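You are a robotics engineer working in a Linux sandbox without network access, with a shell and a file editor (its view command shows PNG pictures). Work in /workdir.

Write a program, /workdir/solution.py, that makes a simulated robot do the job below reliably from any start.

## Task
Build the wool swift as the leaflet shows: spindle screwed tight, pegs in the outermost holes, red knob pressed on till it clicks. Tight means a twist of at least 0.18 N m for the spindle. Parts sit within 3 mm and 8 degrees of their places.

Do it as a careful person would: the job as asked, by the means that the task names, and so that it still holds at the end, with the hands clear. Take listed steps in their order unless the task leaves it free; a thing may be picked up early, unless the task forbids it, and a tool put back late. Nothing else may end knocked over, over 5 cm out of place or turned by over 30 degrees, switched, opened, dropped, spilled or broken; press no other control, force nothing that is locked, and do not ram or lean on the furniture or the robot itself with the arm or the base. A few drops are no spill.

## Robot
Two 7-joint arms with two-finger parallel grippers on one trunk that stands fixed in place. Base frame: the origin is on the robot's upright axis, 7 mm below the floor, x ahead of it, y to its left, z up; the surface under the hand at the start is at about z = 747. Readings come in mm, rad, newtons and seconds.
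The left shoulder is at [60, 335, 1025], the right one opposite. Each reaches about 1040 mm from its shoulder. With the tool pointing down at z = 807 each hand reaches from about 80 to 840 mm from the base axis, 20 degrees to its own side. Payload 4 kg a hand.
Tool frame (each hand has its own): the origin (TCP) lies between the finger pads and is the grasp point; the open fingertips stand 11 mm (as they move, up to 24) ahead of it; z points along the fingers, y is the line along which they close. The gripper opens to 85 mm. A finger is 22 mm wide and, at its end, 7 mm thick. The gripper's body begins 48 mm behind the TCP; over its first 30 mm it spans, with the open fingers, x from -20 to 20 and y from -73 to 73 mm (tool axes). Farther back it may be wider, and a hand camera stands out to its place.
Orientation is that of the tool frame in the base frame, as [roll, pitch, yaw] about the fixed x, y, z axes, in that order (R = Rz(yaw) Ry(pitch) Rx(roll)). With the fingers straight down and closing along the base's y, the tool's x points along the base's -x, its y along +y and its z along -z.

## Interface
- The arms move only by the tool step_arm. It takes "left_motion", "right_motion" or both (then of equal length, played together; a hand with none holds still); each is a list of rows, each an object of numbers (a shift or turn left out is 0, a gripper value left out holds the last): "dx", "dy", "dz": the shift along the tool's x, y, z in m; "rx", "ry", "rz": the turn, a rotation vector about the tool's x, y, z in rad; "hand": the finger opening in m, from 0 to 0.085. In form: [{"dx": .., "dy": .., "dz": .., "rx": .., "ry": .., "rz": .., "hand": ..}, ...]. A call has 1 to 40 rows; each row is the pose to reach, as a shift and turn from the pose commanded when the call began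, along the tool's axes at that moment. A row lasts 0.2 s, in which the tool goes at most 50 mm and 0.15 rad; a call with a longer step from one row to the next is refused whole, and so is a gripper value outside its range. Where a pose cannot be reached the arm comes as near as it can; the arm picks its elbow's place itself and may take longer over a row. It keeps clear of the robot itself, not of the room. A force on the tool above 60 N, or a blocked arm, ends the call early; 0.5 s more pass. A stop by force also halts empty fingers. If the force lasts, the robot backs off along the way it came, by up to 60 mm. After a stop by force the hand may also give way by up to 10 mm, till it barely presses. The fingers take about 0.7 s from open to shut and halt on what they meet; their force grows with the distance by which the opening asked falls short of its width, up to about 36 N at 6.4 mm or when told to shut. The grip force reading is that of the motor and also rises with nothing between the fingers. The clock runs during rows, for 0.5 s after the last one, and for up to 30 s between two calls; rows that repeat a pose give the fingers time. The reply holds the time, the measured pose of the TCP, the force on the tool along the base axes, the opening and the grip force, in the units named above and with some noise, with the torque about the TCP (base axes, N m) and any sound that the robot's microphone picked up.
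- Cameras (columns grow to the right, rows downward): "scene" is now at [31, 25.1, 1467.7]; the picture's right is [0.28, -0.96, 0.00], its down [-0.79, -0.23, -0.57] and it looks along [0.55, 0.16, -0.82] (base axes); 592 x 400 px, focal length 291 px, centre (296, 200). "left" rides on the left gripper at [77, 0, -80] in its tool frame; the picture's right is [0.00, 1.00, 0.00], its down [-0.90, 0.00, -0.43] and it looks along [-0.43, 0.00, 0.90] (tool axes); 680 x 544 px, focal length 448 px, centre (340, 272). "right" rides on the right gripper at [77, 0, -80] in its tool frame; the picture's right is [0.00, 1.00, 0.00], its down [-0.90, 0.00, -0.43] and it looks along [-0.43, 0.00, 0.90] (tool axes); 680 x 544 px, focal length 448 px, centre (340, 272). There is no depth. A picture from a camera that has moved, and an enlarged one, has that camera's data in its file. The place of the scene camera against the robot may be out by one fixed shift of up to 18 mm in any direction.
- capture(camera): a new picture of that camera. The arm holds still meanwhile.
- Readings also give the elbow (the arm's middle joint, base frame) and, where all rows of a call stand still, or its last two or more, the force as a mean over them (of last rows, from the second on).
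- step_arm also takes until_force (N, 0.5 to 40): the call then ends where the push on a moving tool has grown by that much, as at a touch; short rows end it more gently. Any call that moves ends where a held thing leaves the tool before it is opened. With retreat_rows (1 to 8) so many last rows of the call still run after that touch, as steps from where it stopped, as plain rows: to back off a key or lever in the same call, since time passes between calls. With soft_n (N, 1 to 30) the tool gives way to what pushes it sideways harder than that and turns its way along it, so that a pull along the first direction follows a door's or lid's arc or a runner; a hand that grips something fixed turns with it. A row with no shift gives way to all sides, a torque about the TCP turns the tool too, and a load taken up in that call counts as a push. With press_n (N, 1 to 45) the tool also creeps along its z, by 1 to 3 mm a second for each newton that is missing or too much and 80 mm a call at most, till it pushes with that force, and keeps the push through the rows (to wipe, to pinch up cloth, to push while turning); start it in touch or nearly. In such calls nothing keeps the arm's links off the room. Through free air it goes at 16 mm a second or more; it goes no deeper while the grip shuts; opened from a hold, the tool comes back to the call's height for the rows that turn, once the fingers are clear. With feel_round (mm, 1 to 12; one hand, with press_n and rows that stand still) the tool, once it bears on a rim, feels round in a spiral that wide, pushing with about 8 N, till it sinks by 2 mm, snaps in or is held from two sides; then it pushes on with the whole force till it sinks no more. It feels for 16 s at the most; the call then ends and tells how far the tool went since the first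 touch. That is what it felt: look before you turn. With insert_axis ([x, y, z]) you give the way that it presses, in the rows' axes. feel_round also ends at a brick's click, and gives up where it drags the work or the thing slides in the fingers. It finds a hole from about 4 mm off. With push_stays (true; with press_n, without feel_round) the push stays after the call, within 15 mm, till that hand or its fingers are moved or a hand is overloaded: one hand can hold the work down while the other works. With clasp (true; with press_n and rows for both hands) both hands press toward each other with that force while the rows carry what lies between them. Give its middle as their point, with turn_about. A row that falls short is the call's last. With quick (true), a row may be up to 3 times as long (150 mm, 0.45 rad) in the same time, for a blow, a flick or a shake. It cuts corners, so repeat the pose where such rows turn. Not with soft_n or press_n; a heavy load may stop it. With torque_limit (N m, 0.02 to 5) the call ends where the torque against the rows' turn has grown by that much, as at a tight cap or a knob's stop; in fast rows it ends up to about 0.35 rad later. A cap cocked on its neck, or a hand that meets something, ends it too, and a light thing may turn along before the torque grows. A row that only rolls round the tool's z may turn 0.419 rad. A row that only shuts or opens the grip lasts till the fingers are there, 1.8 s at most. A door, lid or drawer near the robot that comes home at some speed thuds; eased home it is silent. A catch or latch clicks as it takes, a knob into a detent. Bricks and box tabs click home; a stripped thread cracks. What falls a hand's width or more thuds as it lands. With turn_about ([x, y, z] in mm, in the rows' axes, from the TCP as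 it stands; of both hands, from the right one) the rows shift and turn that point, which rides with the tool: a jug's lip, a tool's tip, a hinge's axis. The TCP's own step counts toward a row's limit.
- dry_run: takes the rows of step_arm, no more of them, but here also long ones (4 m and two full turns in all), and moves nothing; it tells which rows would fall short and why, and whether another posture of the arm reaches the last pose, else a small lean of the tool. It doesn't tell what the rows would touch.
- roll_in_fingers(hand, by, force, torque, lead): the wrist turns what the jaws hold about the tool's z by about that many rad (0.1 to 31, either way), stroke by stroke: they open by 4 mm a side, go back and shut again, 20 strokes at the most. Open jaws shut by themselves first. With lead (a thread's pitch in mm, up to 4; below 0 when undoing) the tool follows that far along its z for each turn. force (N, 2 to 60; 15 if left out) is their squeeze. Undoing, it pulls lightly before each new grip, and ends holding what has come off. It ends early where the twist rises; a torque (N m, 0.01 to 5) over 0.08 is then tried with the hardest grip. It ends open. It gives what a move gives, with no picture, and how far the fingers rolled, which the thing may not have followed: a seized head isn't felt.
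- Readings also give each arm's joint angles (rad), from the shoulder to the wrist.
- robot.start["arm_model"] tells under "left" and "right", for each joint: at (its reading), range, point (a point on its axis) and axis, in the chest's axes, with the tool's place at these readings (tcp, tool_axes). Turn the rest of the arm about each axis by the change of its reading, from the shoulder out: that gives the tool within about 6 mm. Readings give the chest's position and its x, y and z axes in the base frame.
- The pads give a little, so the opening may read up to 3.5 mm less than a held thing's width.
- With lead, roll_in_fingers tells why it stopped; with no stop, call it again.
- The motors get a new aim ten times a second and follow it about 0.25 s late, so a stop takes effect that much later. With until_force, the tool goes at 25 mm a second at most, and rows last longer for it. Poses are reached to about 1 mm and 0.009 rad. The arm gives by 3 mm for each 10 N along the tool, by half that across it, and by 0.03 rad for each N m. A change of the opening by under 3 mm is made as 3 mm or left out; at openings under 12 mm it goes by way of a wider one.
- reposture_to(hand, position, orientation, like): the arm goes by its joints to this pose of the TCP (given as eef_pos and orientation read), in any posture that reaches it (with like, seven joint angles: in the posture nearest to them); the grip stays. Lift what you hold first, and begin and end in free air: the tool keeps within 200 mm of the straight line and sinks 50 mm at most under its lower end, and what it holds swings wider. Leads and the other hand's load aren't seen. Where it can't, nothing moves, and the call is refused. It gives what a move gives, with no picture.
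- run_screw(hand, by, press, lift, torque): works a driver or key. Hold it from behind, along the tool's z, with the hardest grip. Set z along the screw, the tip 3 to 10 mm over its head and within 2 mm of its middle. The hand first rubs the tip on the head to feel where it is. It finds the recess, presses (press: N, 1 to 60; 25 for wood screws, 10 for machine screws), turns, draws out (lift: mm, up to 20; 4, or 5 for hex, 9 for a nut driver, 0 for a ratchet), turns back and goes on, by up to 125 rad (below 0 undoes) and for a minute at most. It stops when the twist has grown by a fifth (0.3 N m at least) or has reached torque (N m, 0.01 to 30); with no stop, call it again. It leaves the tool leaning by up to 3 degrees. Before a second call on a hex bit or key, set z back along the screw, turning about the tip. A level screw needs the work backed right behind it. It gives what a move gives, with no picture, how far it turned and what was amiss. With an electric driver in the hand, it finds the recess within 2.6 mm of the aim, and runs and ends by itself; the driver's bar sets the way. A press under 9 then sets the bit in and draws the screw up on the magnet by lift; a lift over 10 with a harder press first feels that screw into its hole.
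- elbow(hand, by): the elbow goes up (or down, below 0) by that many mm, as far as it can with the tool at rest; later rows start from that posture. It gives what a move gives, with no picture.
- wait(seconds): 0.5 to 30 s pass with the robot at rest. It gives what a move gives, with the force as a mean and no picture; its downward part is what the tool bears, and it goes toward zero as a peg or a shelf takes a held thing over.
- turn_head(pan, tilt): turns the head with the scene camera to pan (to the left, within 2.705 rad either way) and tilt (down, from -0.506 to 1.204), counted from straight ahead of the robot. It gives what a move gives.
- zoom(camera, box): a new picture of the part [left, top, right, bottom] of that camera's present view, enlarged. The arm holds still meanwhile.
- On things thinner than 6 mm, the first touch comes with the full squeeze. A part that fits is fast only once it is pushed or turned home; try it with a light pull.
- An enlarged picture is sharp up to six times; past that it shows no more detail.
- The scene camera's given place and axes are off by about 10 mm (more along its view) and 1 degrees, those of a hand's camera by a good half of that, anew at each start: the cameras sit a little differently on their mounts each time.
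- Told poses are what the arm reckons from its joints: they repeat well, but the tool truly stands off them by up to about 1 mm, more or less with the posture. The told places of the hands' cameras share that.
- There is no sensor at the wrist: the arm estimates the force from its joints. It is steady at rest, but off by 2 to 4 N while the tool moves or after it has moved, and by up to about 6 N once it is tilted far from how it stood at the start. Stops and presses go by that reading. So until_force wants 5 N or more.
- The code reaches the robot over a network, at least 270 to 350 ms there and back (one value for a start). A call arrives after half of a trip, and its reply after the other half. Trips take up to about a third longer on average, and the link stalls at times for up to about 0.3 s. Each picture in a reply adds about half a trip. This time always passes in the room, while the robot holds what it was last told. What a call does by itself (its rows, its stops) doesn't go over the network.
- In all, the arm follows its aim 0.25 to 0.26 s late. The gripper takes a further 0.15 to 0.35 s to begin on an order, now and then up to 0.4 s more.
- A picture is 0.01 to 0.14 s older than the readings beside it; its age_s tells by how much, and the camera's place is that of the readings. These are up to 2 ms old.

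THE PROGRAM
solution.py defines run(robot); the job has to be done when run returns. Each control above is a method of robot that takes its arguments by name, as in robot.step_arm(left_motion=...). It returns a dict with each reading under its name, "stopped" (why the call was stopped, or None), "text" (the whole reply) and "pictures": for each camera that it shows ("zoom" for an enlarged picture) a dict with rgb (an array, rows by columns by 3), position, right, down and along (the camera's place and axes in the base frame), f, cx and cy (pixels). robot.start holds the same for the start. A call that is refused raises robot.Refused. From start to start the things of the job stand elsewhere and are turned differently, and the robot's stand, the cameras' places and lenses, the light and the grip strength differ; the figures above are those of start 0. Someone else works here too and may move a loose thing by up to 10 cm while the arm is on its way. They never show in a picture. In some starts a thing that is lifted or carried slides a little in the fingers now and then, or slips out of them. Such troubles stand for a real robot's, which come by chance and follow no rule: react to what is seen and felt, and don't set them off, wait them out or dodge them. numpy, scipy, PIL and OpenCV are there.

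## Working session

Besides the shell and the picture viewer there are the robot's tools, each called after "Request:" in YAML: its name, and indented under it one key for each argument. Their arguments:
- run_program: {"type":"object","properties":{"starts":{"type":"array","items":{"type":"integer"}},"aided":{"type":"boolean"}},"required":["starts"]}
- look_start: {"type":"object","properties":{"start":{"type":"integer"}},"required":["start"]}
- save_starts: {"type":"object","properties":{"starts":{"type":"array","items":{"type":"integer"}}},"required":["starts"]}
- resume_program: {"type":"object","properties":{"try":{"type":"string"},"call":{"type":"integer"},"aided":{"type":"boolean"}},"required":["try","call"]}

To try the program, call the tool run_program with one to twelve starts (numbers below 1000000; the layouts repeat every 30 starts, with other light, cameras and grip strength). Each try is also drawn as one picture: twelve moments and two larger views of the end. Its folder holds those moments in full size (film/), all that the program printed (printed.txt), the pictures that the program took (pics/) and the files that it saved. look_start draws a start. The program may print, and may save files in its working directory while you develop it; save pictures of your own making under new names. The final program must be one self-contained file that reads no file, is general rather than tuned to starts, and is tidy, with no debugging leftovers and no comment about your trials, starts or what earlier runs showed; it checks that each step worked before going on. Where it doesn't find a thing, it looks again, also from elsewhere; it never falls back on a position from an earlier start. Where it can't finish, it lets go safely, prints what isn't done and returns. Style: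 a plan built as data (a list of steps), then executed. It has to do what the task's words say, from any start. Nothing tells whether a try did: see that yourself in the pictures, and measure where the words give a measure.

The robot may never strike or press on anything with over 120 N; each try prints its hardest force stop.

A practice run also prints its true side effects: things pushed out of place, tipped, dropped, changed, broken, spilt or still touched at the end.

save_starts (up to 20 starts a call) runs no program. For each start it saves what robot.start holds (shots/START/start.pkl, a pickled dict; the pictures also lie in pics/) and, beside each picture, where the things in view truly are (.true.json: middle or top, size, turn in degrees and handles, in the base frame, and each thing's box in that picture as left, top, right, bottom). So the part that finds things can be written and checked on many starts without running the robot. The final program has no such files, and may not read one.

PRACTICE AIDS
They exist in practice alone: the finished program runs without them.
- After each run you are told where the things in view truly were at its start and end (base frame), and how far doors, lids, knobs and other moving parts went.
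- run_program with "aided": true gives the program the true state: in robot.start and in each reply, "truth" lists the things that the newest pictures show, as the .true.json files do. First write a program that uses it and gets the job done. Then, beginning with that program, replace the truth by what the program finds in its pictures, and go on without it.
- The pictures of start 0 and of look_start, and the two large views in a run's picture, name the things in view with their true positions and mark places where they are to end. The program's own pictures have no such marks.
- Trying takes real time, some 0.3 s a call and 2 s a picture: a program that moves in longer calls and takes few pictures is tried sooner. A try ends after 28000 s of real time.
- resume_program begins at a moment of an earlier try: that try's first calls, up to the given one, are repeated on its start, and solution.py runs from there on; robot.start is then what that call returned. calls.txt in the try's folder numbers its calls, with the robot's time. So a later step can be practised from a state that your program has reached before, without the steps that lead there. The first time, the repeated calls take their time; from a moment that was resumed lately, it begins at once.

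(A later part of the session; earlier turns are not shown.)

```bash
cd /workdir && cat src/d_hand.py src/e_bench.py
```

```text
# ---------------------------------------------------------------- a hand

UPPER_LINK, FORE_LINK, WRIST_LINK = 421.0, 314.0, 309.5
PALM_AND_CAMERA = np.array([[(-40, -42, -150), (40, 42, -68)], [(40, -16, -125), (100, 16, -74)],
                            [(-48, -48, -155), (78, 48, -116)], [(-50, -55, -360), (50, 55, -150)]], float)


def fingertip(gap):
    """How far the fingertips stand ahead of the tool's origin at this opening."""
    return np.sqrt(57 ** 2 - (gap / 2 - 5.9) ** 2) - 32.7


def finger_boxes(gap):
    y, tip = gap / 2, fingertip(gap)
    one = np.array([[(-11, y, tip - 38), (11, y + 8, tip)],
                    [(-8, y, tip - 38), (8, y + 16, tip - 3)],
                    [(-20, y, tip - 58), (20, y + 31, tip - 36)],
                    [(-20, y, -90), (20, max(y + 31, 62), tip - 56)]])
    return np.vstack([one, np.sort(one * (1, -1, 1), axis=1)])


def row(move):
    return dict(zip(("dx", "dy", "dz", "rx", "ry", "rz"), map(float, np.r_[move.p / 1000, turn_vector(move.R)])))


class Hand:
    """One arm with its gripper and camera."""

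    def __init__(self, robot, side):
        self.robot, self.side, self.sign = robot, side, 1 if side == "left" else -1
        self.shoulder = np.array([60.0, 335 * self.sign, 1025])
        self.load = None            # the part it carries
        self.is_shut = False
        self.mounts, self.table_tints = [], []
        self.call("wait", seconds=0.5)
        self.mount = self.told_mount = self.pose.inv @ self.picture().eye

    def call(self, control, **arguments):
        try:
            reply = getattr(self.robot, control)(**arguments)
        except self.robot.Refused as refusal:
            raise Trouble(f"{control} was refused: {refusal}")
        angles, position, self.gap, joints = (
            reply[f"{self.side}_{name}"] for name in ("orientation", "eef_pos", "finger_gap", "joint angles"))
        self.pose = Pose(Rotation.from_euler("xyz", angles).as_matrix(), position)
        self.twist = -self.sign * np.degrees(joints[6])
        return reply

    def picture(self):
        return View(self.robot.capture(camera=self.side)["pictures"][self.side])

    def look(self):
        """A new view. The first few with open fingers also tell how the camera really sits on the hand."""
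        view = self.picture()
        self.pose = view.eye @ self.told_mount.inv
        view.eye = self.pose @ self.mount
        if len(self.table_tints) < 5:
            self.table_tints.append(view.greenest_tint())
        view.table_tint = np.median(self.table_tints, 0)
        if len(self.mounts) < 7 and self.gap > 84.5:
            match = tool_in_picture(view, self.pose)
            if match.support > 0.75:
                error = self.told_mount.inv @ match.pose.inv @ view.eye
                self.mounts.append(np.r_[error.p, turn_vector(error.R)])
                self.mount = self.told_mount.nudged(np.median(self.mounts, 0))
                view.eye = self.pose @ self.mount
        view.covers = [(self.pose, grown(finger_boxes(self.gap), 1))]
        return view

    def posture(self, pose):
        """The arm's stretch from shoulder to wrist, and the wrist's bend and twist, with the elbow up."""
        span = pose.p - WRIST_LINK * pose.z - self.shoulder
        stretch, along = norm(span), unit(span)
        share = np.clip((stretch ** 2 + UPPER_LINK ** 2 - FORE_LINK ** 2) / (2 * stretch), -UPPER_LINK, UPPER_LINK)
        forearm = span - share * along - np.sqrt(UPPER_LINK ** 2 - share ** 2) * unit(UP - along[2] * along)
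        return stretch, angle_between(forearm, pose.z), bearing(forearm @ pose.R)

    def reaches(self, pose):
        stretch, bend, _ = self.posture(pose)
        return 285 < stretch < 718 and bend < 110

    def strain(self, *poses):
        """How awkward the worst of these poses is: about 0 to 3, or infinite when out of reach."""
        stretch, bend, twist = np.transpose([self.posture(pose) for pose in poses])
        shares = np.abs([(stretch - 505) / 205, bend / 105, twist / 145]).max(1)
        return np.sum(shares ** 4) if shares.max() < 1 else np.inf

    def clearance(self, pose, gap, points):
        """How near the hand comes to any of the points, up to 40 mm."""
        local = pose.inv @ points
        near = local[((local > (-90, -115, -400)) & (local < (140, 115, 65))).all(1)]
        return box_distance(near, np.vstack([finger_boxes(gap), PALM_AND_CAMERA])).min(initial=40)

    def way(self, a, b, step=40.0):
        """Poses from a to b, turning the way round that the wrist can go."""
        def end_twist(path):
            return abs(np.unwrap([self.twist] + [self.posture(pose)[2] for pose in [a, *path]], period=360)[-1])

        return min((blend(a, b, step, laps) for laps in (0, 1, -1)), key=end_twist)

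    def follow(self, path, **options):
        """Plays the poses, one a row, up to a touch if until_force asks for one; gives the last reply."""
        start, batch = self.pose, 40 if options else 22
        for k in range(0, len(path), batch):
            poses = path[k:k + batch]
            reply = self.call("step_arm", **{f"{self.side}_motion": [row(start.inv @ p) for p in poses]}, **options)
            start = poses[-1]
            if "out of reach" in reply["text"]:
                raise Trouble(f"the {self.side} hand fell short")
            if reply["stopped"] and "as much as was asked" not in reply["stopped"] and "press_n" not in options:
                raise Trouble(f"the {self.side} hand was stopped: {reply['stopped']}")
            if reply["stopped"]:
                break
        return reply

    def move(self, goal, step=40.0):
        self.follow(self.way(self.pose, goal, step) + [goal])

    def settle(self, goal, within=0.3):
        """Moves to the goal and corrects what is left over."""
        for _ in range(4):
            miss = goal.p - self.pose.p
            if norm(miss[:2]) < within and abs(miss[2]) < 1.5 and norm(turn_vector(goal.R.T @ self.pose.R)) < 0.012:
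                return
            self.move(goal, 15)

    def lower(self, height, force, step):
        """Goes straight down to that height or to a touch; gives how far short it ends."""
        for _ in range(4):
            before = self.pose.p[2]
            reply = self.follow(self.way(self.pose, self.pose.raised(height - before), step), until_force=force)
            if not reply["stopped"] or self.pose.p[2] > before - 2 or self.pose.p[2] < height + 1:
                break
        return self.pose.p[2] - height

    def press(self, force, seconds, **options):
        """Pushes straight down with that force."""
        down = list(map(float, -self.pose.R[2]))
        return self.follow([self.pose] * round(5 * seconds), press_n=force, insert_axis=down, **options)

    def grip(self, gap):
        if self.is_shut or abs(gap - self.gap) > 3:
            self.call("step_arm", **{f"{self.side}_motion": [{"hand": gap / 1000}]})
        self.is_shut = gap == 0


# ---------------------------------------------------------------- looking and moving among the parts

ROUGH_TABLE_HEIGHT = 747.0


def cheapest(options, what):
    """The option of least cost among (cost, ...) tuples, without the cost."""
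    cost, *option = min(options, key=lambda option: option[0], default=(np.inf,))
    if cost == np.inf:
        raise NoWay(f"there is no way to {what}")
    return option


class Bench:
    """What is known of the table and the parts, and how the hands get about without touching them."""

    def __init__(self, robot):
        self.robot = robot
        self.hands = self.left, self.right = Hand(robot, "left"), Hand(robot, "right")
        self.parts = {name: Part(name, shape) for name, shape in KIT.items()}
        self.table = None
        self.head_error = Pose()

    def others(self, part):
        return [other for other in self.parts.values() if other.place and other is not part]

    def obstacles(self, part=None, above=-np.inf):
        points = np.vstack([self.table.clutter, *(other.skin for other in self.others(part))])
        return points[points[:, 2] > above]

    def covers(self, part=None, margin=1.0):
        return [(other.pose, grown(other.shape.boxes, margin)) for other in self.others(part)]

    def is_free(self, hand, pose, points):
        """Whether the hand and its load can be at this pose with room to spare."""
        room = hand.clearance(pose, hand.gap, points)
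        if hand.load:
            corners = hand.load.shape.corners
            box = np.array([(corners.min(0), corners.max(0))])
            room = box_distance((pose @ hand.load.place).inv @ points, box).min(initial=room)
        return room > 12 and hand.reaches(pose)

    def travel(self, hand, goal):
        """Goes up as far as needed, across, and down to the goal; the other hand makes room unless it holds the work."""
        other = self.left if hand is self.right else self.right
        if other.load or not other.is_shut:
            self.park(other)
        self.fly(hand, goal)

    def fly(self, hand, goal):
        points, start = self.obstacles(hand.load), hand.pose
        for height in np.arange(min(start.p[2], goal.p[2]), self.table.height + 420, 20):
            a, b = (pose.raised(max(0, height - pose.p[2])) for pose in (start, goal))
            if all(self.is_free(hand, pose, points) for pose in [a, *hand.way(a, b, 15)]):
                hand.follow(hand.way(start, a) + hand.way(a, b) + blend(b, goal, 30) + [goal])
                return hand.settle(goal, 2)
        raise NoWay(f"there is no free way for the {hand.side} hand")

    def park(self, hand):
        rest = pointing_down((330, 450 * hand.sign, ROUGH_TABLE_HEIGHT + 370), -90 * hand.sign)
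        if norm(hand.pose.p - rest.p) > 20:
            self.fly(hand, rest) if self.table else hand.move(rest)

    def view_of(self, point, distance, leans=(15, 30, 45), hands=None):
        """A picture of the point from a hand's camera."""
        points = self.obstacles()

        def options():
            for hand, heading, lean in itertools.product(hands or self.hands, range(0, 360, 30), leans):
                pose = pointing_down((0, 0, 0), heading, lean)
                pose = pose.shifted(point - pose @ hand.mount @ (0, -0.17 * distance, distance))
                cost = hand.strain(pose) + abs(lean - leans[0]) / 30 + norm(pose.p - hand.pose.p) / 400
                if cost < np.inf and (hand.load or self.is_free(hand, pose, points)):
                    yield cost + abs(wrap(heading - hand.pose.heading)) / 400 + 5 * bool(hand.load), hand, pose

        hand, pose = cheapest(options(), "look there")
        self.travel(hand, pose)
        if not hand.load:
            hand.grip(85)
        return hand.look()

    def overviews(self):
        """Enlarged pictures of the whole table from the head."""
        for hand in self.hands:
            self.park(hand)
        self.left.call("turn_head", pan=0.05, tilt=0.9)
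        whole = View(self.robot.capture(camera="scene")["pictures"]["scene"])
        size = np.round(whole.size / 2)
        views = []
        for y in (0, 380, -380):
            corner = np.clip(np.round(whole.project((590, y, ROUGH_TABLE_HEIGHT)) - size / 2), 0, whole.size - size)
            box = [int(k) for k in (*corner, *(corner + size))]
            views.append(View(self.robot.zoom(camera="scene", box=box)["pictures"]["zoom"]))
        for view in views:
            view.eye, view.table_tint = self.head_error @ view.eye, views[0].greenest_tint()
        return views

    def sightings(self, part, views):
        """Where the head's pictures seem to show a loose part, the likeliest first."""
        matches = [match for view in views
                   for match in search(part.shape, view, self.table, self.table.bounds, 15, self.covers(part))]
        return [match.pose for match in sorted(matches, key=lambda m: -m.support)[:4] if match.support > 0.45]

    def check(self, part, view, slack=None, frame=None, covers=(), needed=SEEN):
        """Whether the view shows the part about where it should be; if so, its place is brought up to date."""
        covers = [*self.covers(part), *covers]
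        if slack is None and not part.shape.is_round:
            slack = (4, 4, 1, 0.5, 0.5, 3)
        elif slack is None and part.pose.tilt > 45:
            slack = (3, 3, 1, 5, 0, 5)
        elif slack is None and part.shape is PEG:
            # It may lean in its hole, and its lower half mirrors the block too well to be seen.
            slack, frame = (1, 1, 0.5, 5, 5, 0), Pose(p=(0, 0, 8))
            covers.append((part.pose, np.array([[(-60, -60, 49), (60, 60, 50)]])))
        slack = slack or (3, 3, 0.5, 1, 1, 0)
        match = best_match(fit(part.shape, part.pose @ Pose(p=shift), view, slack, covers, frame)
                           for shift in nearby(slack) @ (frame or Pose()).R.T)
        if match.support >= needed:
            part.put(match.pose, part.carrier)
        return match.support >= needed

    def examine(self, part, point, height_slack=1):
        """Whether a close look finds the part at or near the point."""
        for _ in range(2):
            view = self.view_of(point, 270 if part.shape.is_round else 350)
            if part.place and self.check(part, view):
                return True
            bounds = point - 320, point + 320
            match = best_match(search(part.shape, view, self.table, bounds, height_slack, self.covers(part)))
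            if match.support < SEEN:
                return False
            moved, point = norm(match.pose @ part.shape.middle - point), match.pose @ part.shape.middle
            if moved < 50 and match.support > SEEN + 0.1:
                part.put(match.pose)
                return True
        return False

    def find(self, part, views=None, height_slack=1):
        """Looks for a part where it was, then from the head, then all over the table from close by."""
        def spots():
            if part.place:
                yield np.r_[part.middle[:2], self.table.height + 20]
            yield from (pose @ part.shape.middle for pose in self.sightings(part, views or self.overviews()))
            grid = np.array([(x, y, self.table.height) for y in range(-500, 700, 220) for x in (350, 550, 750)])
            yield from grid[self.table.bears(grid)]

        for spot in spots():
            with suppress(NoWay):
                if self.examine(part, spot, height_slack):
                    return spot
        raise Trouble(f"the {part.name} is nowhere to be seen")

    def survey(self):
        """Finds the table and the parts, and puts the head's camera right by what the hands see."""
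        views = self.overviews()
        self.table = Table(views, ROUGH_TABLE_HEIGHT)
        for hand in self.hands:
            for x in (480, 540):
                self.view_of(np.array([x, 100 * hand.sign, self.table.height]), 350, (30, 15), [hand])
        large = [part for part in self.parts.values() if not part.shape.is_round]
        spots = np.array([self.find(part, views, height_slack=12) for part in large])
        middles = np.array([part.middle for part in large])
        self.head_error = Pose(p=np.median(middles - spots, 0)) @ self.head_error
        self.table.height = np.median([part.pose.p[2] for part in large])
        for name, place in PLACES_ON_BLOCK.items():
            self.parts[name].place, self.parts[name].carrier = Pose(p=place), self.parts["block"]
        self.check_block(either_way=True)
        views = self.overviews()
        self.find(self.parts["spindle"], views)
        self.table = Table(views, self.table.height, self.covers(margin=22))

    def check_block(self, either_way=False):
        """Looks at what stands on the block, which also tells which way round that lies."""
        block = self.parts["block"]
        riders = [part for part in self.parts.values() if part.carrier is block]
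        view = self.view_of(block.middle, 330)
        self.check(block, view)
        if either_way:
            ways = block.pose, block.pose @ level((0, 0, 0), 180)
            block.put(max(ways, key=lambda pose: sum(
                fit(part.shape, pose @ part.place, view, (3, 3, 1, 1, 1, 0)).support for part in riders)))
        for part in riders:
            self.check(part, view)
```

```bash
cd /workdir && cat src/f_handling.py src/g_build.py
```

```text
# ---------------------------------------------------------------- picking and placing

def grips(shape, pose):
    """The ways to take hold of a part that lies so: (cost, the tool's pose in the part's frame)."""
    height, width, bite = shape.pinch
    floor, tip = (pose @ shape.corners)[:, 2].min(), fingertip(width)
    if not shape.is_round:
        ways = [((back - 35) / 40 + lean / 30, back, heading, lean)
                for back in (35, 55, 75) for heading in (0, 180) for lean in (0, 20, 35)]
    elif pose.tilt < 30:
        ways = [(lean / 10, 0, heading, lean) for heading in ANY_HEADING for lean in (0, 25)]
    else:
        ways = [(abs(lean - 45) / 30, 0, heading, side * lean) for heading in range(0, 360, 90)
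                for side in (1, -1) for lean in (36, 45, 54, 70, 90, 110, 135)]
    for cost, back, heading, lean in ways:
        grip = pointing_down(height * UP - back * towards(heading), heading, lean) @ Pose(p=(0, 0, bite - tip))
        tool = pose @ grip
        if tool.z[2] < -0.55 and (abs(tool.y[2]) < 0.2 or lean == 0):
            sunk = floor + 1.5 + 4.3 - (tool @ [(6.7, 0, tip - 4.3), (-6.7, 0, tip - 4.3)])[:, 2].min()
            yield cost + 2 * max(0, -tool.x[2] - 0.3), grip @ Pose(p=(0, 0, max(0, sunk) / tool.z[2]))


class Handler(Bench):
    """Takes parts up and puts them down."""

    def access(self, hand, tool, width, points):
        """What it costs to come straight down to this pose round something so wide, and the opening to use."""
        strain = hand.strain(tool, tool.raised(60))
        if strain == np.inf or (tool @ box_corners(PALM_AND_CAMERA))[:, 2].min() < self.table.height + 6:
            return np.inf, None
        options = []
        for play in (22, 14, 8):
            room = min(hand.clearance(tool.raised(lift), width + play, points) for lift in (0, 25, 60))
            options.append((strain + 8 / play + (12 / room if room > 2.5 else np.inf), width + play))
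        return min(options)

    def points_about(self, part, pose):
        """The obstacles that stand higher than the part's underside at this pose."""
        return self.obstacles(part, above=(pose @ part.shape.corners)[:, 2].min() + 4)

    def best_goal(self, hand, part, grip, goals):
        """The cost and the number of the goal that suits this grip best."""
        strains = [hand.strain(goal @ grip) for goal in goals]
        best = np.inf, 0
        for k in np.argsort(strains):
            if strains[k] + 0.8 >= best[0]:
                break
            points = self.points_about(part, goals[k])
            best = min(best, (self.access(hand, goals[k] @ grip, part.shape.pinch[1], points)[0], k))
        return best

    def transfers(self, part, pose, goals, hands):
        """The ways to take a part from this pose to one of the goals: (cost, hand, grip, opening)."""
        points = self.points_about(part, pose)
        picks = []
        for (cost, grip), hand in itertools.product(grips(part.shape, pose), hands):
            effort, gap = self.access(hand, pose @ grip, part.shape.pinch[1], points)
            picks.append((cost + effort, hand, grip, gap))
        best = np.inf
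        for cost, hand, grip, gap in sorted(picks, key=lambda pick: pick[0]):
            if cost + 1 >= best:
                break
            cost += self.best_goal(hand, part, grip, goals)[0]
            best = min(best, cost)
            yield cost, hand, grip, gap

    def pick(self, part, goals, hands):
        """Takes a part up so that it can be put at one of the goals; gives the hand."""
        hand, grip, gap = cheapest(self.transfers(part, part.pose, goals, hands), f"take the {part.name}")
        self.travel(hand, (part.pose @ grip).raised(70))
        hand.grip(85 if part.shape is not PEG else gap)
        if not self.check(part, hand.look()):
            raise Trouble(f"the {part.name} is not where it was")
        tool = part.pose @ grip
        effort, gap = self.access(hand, tool, part.shape.pinch[1], self.points_about(part, part.pose))
        if effort == np.inf:
            raise Trouble(f"the {part.name} cannot be taken as planned")
        hand.grip(gap)
        hand.settle(tool.raised(70), 0.6)
        if hand.lower(tool.p[2], 8, 4) > 3:
            raise Trouble(f"the fingers met something on the way to the {part.name}")
        hand.settle(tool, 0.8)
        hand.grip(0)
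        if not -4 < hand.gap - part.shape.pinch[1] < 5:
            raise Trouble(f"the fingers did not close on the {part.name}")
        hand.load, part.place, part.carrier = part, grip.inv, hand
        hand.move(hand.pose.shifted(30 * (part.pose.z if part.pose.tilt < 30 else UP)), 8)
        return hand

    def check_load(self, hand, view):
        """Sees how the load sits in the fingers, in which it may have slid."""
        part = hand.load
        pinch = part.place.inv @ Pose(p=(0, 0, 12))
        if not self.check(part, view, (3, 0.5, 3, 0.7, 3, 0.5), pinch, needed=0.45):
            raise Trouble(f"the {part.name} is not seen in the fingers")

    def let_go(self, hand, play=14):
        """Opens the fingers a little and lifts them off."""
        if hand.load:
            hand.load.put(hand.load.pose)
            hand.load = None
        hand.grip(min(85, hand.gap + play))
        hand.move(hand.pose.raised(75), 15)

    def lay_down(self, hand, goals):
        """Puts the load on the table at the handiest of the goals."""
        part = hand.load
        goal = goals[cheapest([self.best_goal(hand, part, part.place.inv, goals)], f"put the {part.name} down")[0]]
        self.travel(hand, (goal @ part.place.inv).raised(35))
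        self.check_load(hand, hand.look())
        tool = goal @ part.place.inv
        hand.settle(tool.raised(25), 1)
        hand.lower(tool.p[2] - 0.5, 6, 2)
        self.let_go(hand)
        if not self.check(part, hand.look()):
            self.find(part)

    def free_spots(self, part):
        """Places on the table, in easy reach, with the most room about them."""
        grid = np.array([(x, y, self.table.height) for x in range(400, 700, 30) for y in range(-360, 361, 30)])
        grid = grid[self.table.bears(grid, 90)]
        room = KDTree(self.obstacles(part)[:, :2]).query(grid[:, :2])[0]
        for _ in range(4):
            spot = grid[np.argmax(room)]
            room[norm(grid - spot) < 100] = 0
            yield spot

    def take(self, part, goals, hands):
        """Gets a part into a hand, ready for one of the goals; one that lies awkwardly is first laid down anew."""
        hand = part.carrier if part.carrier in self.hands else None
        if hand and self.best_goal(hand, part, part.place.inv, goals)[0] < np.inf:
            return hand
        if not hand:
            with suppress(NoWay):
                return self.pick(part, goals, hands)
        rest = part.shape.resting(90 if 90 in part.shape.rests else 0)
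        stops = [level(spot, heading) @ rest for spot in self.free_spots(part) for heading in range(0, 360, 45)]
        costs = [min((way[0] for way in self.transfers(part, stop, goals, hands)), default=np.inf) for stop in stops]
        stops = [stop for stop, cost in zip(stops, costs) if cost < min(costs) + 1]
        self.lay_down(hand or self.pick(part, stops, [h for h in self.hands if not h.is_shut]), stops)
        return self.pick(part, goals, hands)

    def push_down(self, hand, point, force):
        """Presses on a point with the shut fingertips; gives what was heard."""
        points = self.obstacles(above=point[2] + 4)
        tools = [pointing_down(point + fingertip(0) * UP, heading) for heading in ANY_HEADING]
        tool, = cheapest([(hand.strain(tool) + 12 / max(hand.clearance(tool, 0, points), 0.1), tool) for tool in tools],
                         "press there")
        self.travel(hand, tool.raised(25))
        hand.grip(0)
        hand.settle(tool.raised(10), 0.6)
        hand.lower(tool.p[2] - 1, 6, 1.5)
        reply = hand.press(force, 3)
        hand.move(tool.raised(40), 8)
        hand.grip(85)
        return str(reply.get("heard", ""))


# ---------------------------------------------------------------- building

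SWEEP = 250.0           # room that the turning arms need
HOLD_RADIUS = 140.0     # where an arm is held against the push on a peg
TIGHT = 0.3             # N m


@dataclass
class Joint:
    """How a part sits on its carrier: how high, at which headings, and how far it goes down from the first touch."""
    carrier: str
    height: float
    headings: tuple
    depth: float
    force: float = 7.0
    radius: float = 0.0

    def seats(self, direction=0):
        return [level(self.radius * towards(direction) + self.height * UP, heading) for heading in self.headings]


JOINTS = {
    "foot": Joint("base", 0, (90, 270), 18),
    "spindle": Joint("base", 9.5, ANY_HEADING, 8.5, force=6),
    "washer": Joint("base", 58, ANY_HEADING, 36),
    "lower arm": Joint("base", 67, ANY_HEADING, 27),
    "upper arm": Joint("lower arm", 0, (90, 270), 19),
    "knob": Joint("lower arm", 18.5, ANY_HEADING, 8.5),
    **dict.fromkeys(PEGS, Joint("lower arm", 2, ANY_HEADING, 14, force=12, radius=OUTER_HOLE)),
}


class Builder(Handler):
    """The steps of the leaflet."""

    def __init__(self, robot):
        super().__init__(robot)
        self.stand, self.arms = self.parts["base"], self.parts["lower arm"]

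    def foot_holds(self, stand):
        """Poses for a hand that holds the end of a foot and leans away from the spindle: (cost, hand, pose)."""
        for hand, quarter, lean in itertools.product(self.hands, range(4), (50, 42)):
            outward = stand.heading + 90 * quarter
            if hand.sign * towards(outward)[1] > 0.2:
                pose = pointing_down(stand.p + 112 * towards(outward) + 13 * UP, outward + 180, lean)
                pose = pose @ Pose(p=(0, 0, 5 - fingertip(30)))
                yield hand.strain(pose, pose.raised(60)) + (50 - lean) / 20, hand, pose

    def choose_site(self):
        """Where the swift can stand on bare table and turn freely, in easy reach of both hands."""
        points = self.obstacles(self.stand)
        anything = KDTree(points[:, :2])
        tall = KDTree(points[points[:, 2] > self.table.height + 55, :2])
        feet = np.array([r * towards(heading) for heading in (0, 90, 180, 270) for r in (0, 35, 70, 100, 130)])
        options = []
        for x, y, heading in itertools.product(range(380, 700, 15), range(-150, 300, 15), range(0, 90, 15)):
            site = level((x, y, self.table.height), heading)
            if self.table.bears(site @ feet, 20).all():
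                room, sweep = anything.query((site @ feet)[:, :2])[0].min(), tall.query((x, y))[0]
                cost = (norm(np.array([x - 520, y - 60]) / 150) ** 2 + (max(0, 75 - room) / 25) ** 3
                        + (max(0, SWEEP + 30 - sweep) / 25) ** 3 + (not self.table.bears(site @ feet, 40).all()))
                options.append((cost, site))
        options = sorted(options, key=lambda option: option[0])[:150]
        return cheapest([(cost + min(hold[0] for hold in self.foot_holds(site)), site) for cost, site in options],
                        "stand the swift")[0]

    def lay_base(self):
        site = self.choose_site()
        goals = [site @ level((0, 0, 0), heading) for heading in (0, 90, 180, 270)]
        self.lay_down(self.take(self.stand, goals, self.hands), goals)
        if norm(self.stand.pose.p - site.p) > 12:
            raise Trouble("the base did not stay where it was put")

    def check_carrier(self, carrier, view):
        if carrier is self.stand:
            return self.check(carrier, view, (4, 4, 1, 0.3, 0.3, 3))
        return self.check(carrier, view, (3, 3, 1, 1, 1, 5))

    def misfit(self, part):
        """How far a part is off its seat: sideways, and upwards."""
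        joint = JOINTS[part.name]
        place = self.parts[joint.carrier].pose.inv @ part.pose
        seats = [seat for direction in (0, 90, 180, 270) for seat in joint.seats(direction)]
        ends = [(0, 0, 0), (0, 0, 25) if part.shape.is_round else (25, 0, 0)]
        aside = min(norm((place @ ends - seat @ ends)[:, :2]).mean() for seat in seats)
        return aside, place.p[2] - joint.height

    def mount(self, name, seats=None, hands=None):
        """Takes a part, lines it up over its seat by eye, and lowers it there by feel."""
        part, joint = self.parts[name], JOINTS[name]
        carrier, seats = self.parts[joint.carrier], seats or joint.seats()
        aside, proud = self.misfit(part)
        if part.carrier in self.hands or aside > 4 or not -6 < proud < joint.depth - 3:
            hand = self.take(part, [carrier.pose @ seat for seat in seats], hands or self.hands)
            number, = cheapest([self.best_goal(hand, part, part.place.inv, [carrier.pose @ seat for seat in seats])],
                               f"fit the {name}")
            self.insert(hand, carrier, seats[number], joint)
            self.let_go(hand)
        part.put(part.pose, carrier)

    def insert(self, hand, carrier, seat, joint):
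        part = hand.load

        def tool(lift):
            return (carrier.pose @ seat @ part.place.inv).raised(lift)

        self.travel(hand, tool(joint.depth + 35) @ Pose(p=(0, 0 if part.shape.is_round else 45, 0)))
        view = hand.look()
        self.check_load(hand, view)
        if not self.check_carrier(carrier, view):
            raise Trouble(f"the seat of the {part.name} is not where it was")
        hand.settle(tool(joint.depth + 14), 1)
        view = hand.look()
        self.check_load(hand, view)
        self.check_carrier(carrier, view)
        hand.settle(tool(joint.depth + 5))
        hand.lower(tool(-2.5).p[2], joint.force, 1.5)
        if hand.pose.p[2] > tool(joint.depth - 5).p[2]:
            hand.press(joint.force + 2, 1, feel_round=4)
            hand.lower(tool(-2.5).p[2], joint.force, 1.5)
        if hand.pose.p[2] > tool(min(joint.depth - 4, 8)).p[2]:
            raise Trouble(f"the {part.name} did not go down")

    def measure(self, part, hand):
        """How far a fitted part stands proud of its seat, by a slanting look at it and its carrier."""
        view = self.view_of(part.middle, 250, (-20, -10, 0), [hand])
        slack = (1, 1, 4, 1, 1, 0) if part.shape.is_round else (2, 2, 4, 1, 3, 3)
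        if not (self.check_carrier(part.carrier, view) and self.check(part, view, slack, needed=0.45)):
            part.put(part.pose)
            raise Trouble(f"the {part.name} is not seen in its place")
        aside, proud = self.misfit(part)
        if aside > 4:
            part.put(part.pose)
            raise Trouble(f"the {part.name} is beside its place")
        return proud

    def press_home(self, name):
        """Looks whether a part is right down, and presses on it till it is."""
        part = self.parts[name]
        for force in (12, 22, 35, None):
            if self.measure(part, self.right) < 1.8:
                return
            if force:
                spot = 0 if part.shape in (PEG, FOOT) else 19
                self.push_down(self.right, part.pose @ (spot, 0, part.shape.size[2]), force)
        part.put(part.pose)
        raise Trouble(f"the {name} stands proud")

    def fit_part(self, name, seats=None, hands=None):
        self.mount(name, seats, hands)
        self.press_home(name)

    def cross(self, name):
        """Fits a bar into the notch of its mate; from then on the two count as one part."""
        self.fit_part(name)
        over = self.parts.pop(name)
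        over.carrier.shape = crossed(over.carrier.shape, over.shape)

    def grasp_fixed(self, hand, tool, gap, width):
        """Takes hold of something that is to stay on the swift."""
        hand.grip(gap)
        hand.settle(tool.raised(50), 0.6)
        if hand.lower(tool.p[2], 8, 4) > 3:
            raise Trouble("the fingers met something on the way to their hold")
        hand.settle(tool, 0.5)
        hand.grip(0)
        if abs(hand.gap - width) > 4:
            raise Trouble("the fingers found no hold")

    def screw_in_spindle(self):
        """One hand holds a foot while the other turns the spindle till it is tight."""
        spindle = self.parts["spindle"]
        self.mount("spindle")
        points = self.obstacles(self.stand)
        holder, hold, gap = cheapest([(cost + effort, hand, self.stand.pose.inv @ pose, gap)
                                      for cost, hand, pose in self.foot_holds(self.stand.pose)
                                      for effort, gap in [self.access(hand, pose, 30, points)]], "hold the base")
        driver = self.right if holder is self.left else self.left
        grip, = cheapest([(driver.strain(spindle.pose @ grip) + cost, grip)
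                          for cost, grip in grips(SPINDLE, spindle.pose)], "turn the spindle")
        for hand, place, opening, width in ((holder, hold, gap, 30), (driver, None, 60, 38)):
            place = place or level((0, 0, spindle.place.p[2] - 1), spindle.place.heading) @ grip
            self.travel(hand, (self.stand.pose @ place).raised(80))
            hand.grip(85)
            if not self.check_carrier(self.stand, hand.look()):
                raise Trouble("the base is not where it was")
            self.grasp_fixed(hand, self.stand.pose @ place, opening, width)
        for _ in range(4):
            reply = driver.call("roll_in_fingers", hand=driver.side, by=18, force=15, torque=TIGHT, lead=1.0)
            if reply["stopped"]:
                break
        for hand in (driver, holder):
            self.let_go(hand)
        spindle.place = level((0, 0, 5))
        if self.measure(spindle, driver) > -3 or "rose to the torque" not in reply["text"]:
            raise Trouble("the spindle is not tight")

    def fit_lower_arm(self):
        """It goes on pointing so that the upper arm can still be lifted off the table."""
        seats = JOINTS["lower arm"].seats()
        waiting = KDTree(self.parts["upper arm"].skin[:, :2])
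        room = [min(120, waiting.query((self.stand.pose @ seat @ LOWER_ARM.skin)[:, :2])[0].min()) for seat in seats]
        self.fit_part("lower arm", [seat for seat, gap in zip(seats, room) if gap > max(room) - 10])

    def click_on_knob(self):
        knob = self.parts["knob"]
        self.mount("knob")
        self.measure(knob, self.right)
        if not any(self.push_down(self.right, knob.pose @ (0, 0, 22), force) for force in (35, 45)):
            raise Trouble("the knob did not click")

    def empty_holes(self):
        """The directions, on the arms, of the outer holes that have no peg yet."""
        filled = [bearing(part.place.p) for part in map(self.parts.get, PEGS) if part.carrier is self.arms]
        return [way for way in (0, 90, 180, 270) if all(abs(wrap(way - other)) > 45 for other in filled)]

    def turn_arms(self, holes):
        """The left hand takes the arm opposite one of these holes, brings it to its own side, midway between two
        feet, and keeps hold of it. Gives that hole."""
        hand, arms = self.left, self.arms
        points = self.obstacles(arms, above=arms.pose.p[2])

        def options():
            for hole, quarter, flip in itertools.product((0, 90, 180, 270), range(4), (0, 180)):
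                hold = pointing_down((fingertip(30) - 2) * UP - HOLD_RADIUS * towards(hole), hole + flip)
                end = self.stand.pose.heading + 45 + 90 * quarter
                angle = wrap(end - 180 - hole - arms.pose.heading)
                if abs(wrap(end - 90)) < 62 and (hole in holes or abs(angle) > 45):
                    effort, gap = self.access(hand, arms.pose @ hold, 30, points)
                    effort += hand.strain(*(arms.pose @ level((0, 0, 0), a) @ hold for a in spaced(0, angle)))
                    yield effort + abs(angle) / 60 + 100 * (hole not in holes), hole, hold, gap, end

        for _ in range(3):
            if hand.is_shut:
                self.let_go(hand)
            hole, hold, gap, end = cheapest(options(), "hold an arm")
            self.travel(hand, (arms.pose @ hold).raised(90))
            hand.grip(85)
            if not self.check_carrier(arms, hand.look()):
                raise Trouble("the arms are not where they were")
            self.grasp_fixed(hand, arms.pose @ hold, gap, 30)
            hub, angle = level(arms.pose.p), wrap(end - 180 - hole - arms.pose.heading)
            turns = [hub @ level((0, 0, 0), a) @ hub.inv for a in np.linspace(0, angle, int(abs(angle) / 4) + 2)]
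            hand.follow([each @ hand.pose for each in turns + turns[-1:]])
            arms.put(turns[-1] @ arms.pose, self.stand)
            if hole in holes:
                return hole
        raise Trouble("no empty hole could be brought round")

    def fit_peg(self, name):
        self.parts[name].put(self.parts[name].pose) if self.parts[name].carrier is self.arms else None
        hole = self.turn_arms(self.empty_holes())
        self.fit_part(name, JOINTS[name].seats(hole), [self.right])
        self.let_go(self.left)

    def stand_clear(self):
        for hand in self.hands:
            if hand.is_shut:
                self.let_go(hand)
        for hand in self.hands:
            self.park(hand)

    def take_stock(self):
        """After trouble: frees the hands of what they only held, and finds everything anew."""
        for hand in self.hands:
            hand.call("wait", seconds=0.5)
            if hand.load and hand.gap > hand.load.shape.pinch[1] - 5:
                hand.move(hand.pose.raised(40), 10)
            elif hand.is_shut:
                self.let_go(hand)
        for part in self.parts.values():
            if part.place and not part.carrier:
                self.find(part)
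        if self.parts["block"].place:
            self.check_block()


PLAN = [
    ("find the parts", Builder.survey),
    ("lay the base where there is room", Builder.lay_base),
    ("cross the foot over the base", Builder.cross, "foot"),
    ("screw the spindle in tight", Builder.screw_in_spindle),
    ("put the washer on", Builder.fit_part, "washer"),
    ("put the lower arm on", Builder.fit_lower_arm),
    ("cross the upper arm over it", Builder.cross, "upper arm"),
    ("press the knob on till it clicks", Builder.click_on_knob),
    *[(f"push {name} into an outermost hole", Builder.fit_peg, name) for name in PEGS],
    ("stand clear", Builder.stand_clear),
]
ATTEMPTS = 4


def carry_out(builder, title, step, *arguments):
    for attempt in range(ATTEMPTS):
        try:
            if attempt:
                builder.take_stock()
            step(builder, *arguments)
            return True
        except Trouble as trouble:
            print(f"{title}: {trouble}")
    return False


def run(robot):
    builder = Builder(robot)
    for number, entry in enumerate(PLAN):
        if not carry_out(builder, *entry):
            print("Not done:", "; ".join(title for title, *_ in PLAN[number:]))
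            with suppress(Trouble):
                builder.stand_clear()
            return
    print("The swift is built.")
```

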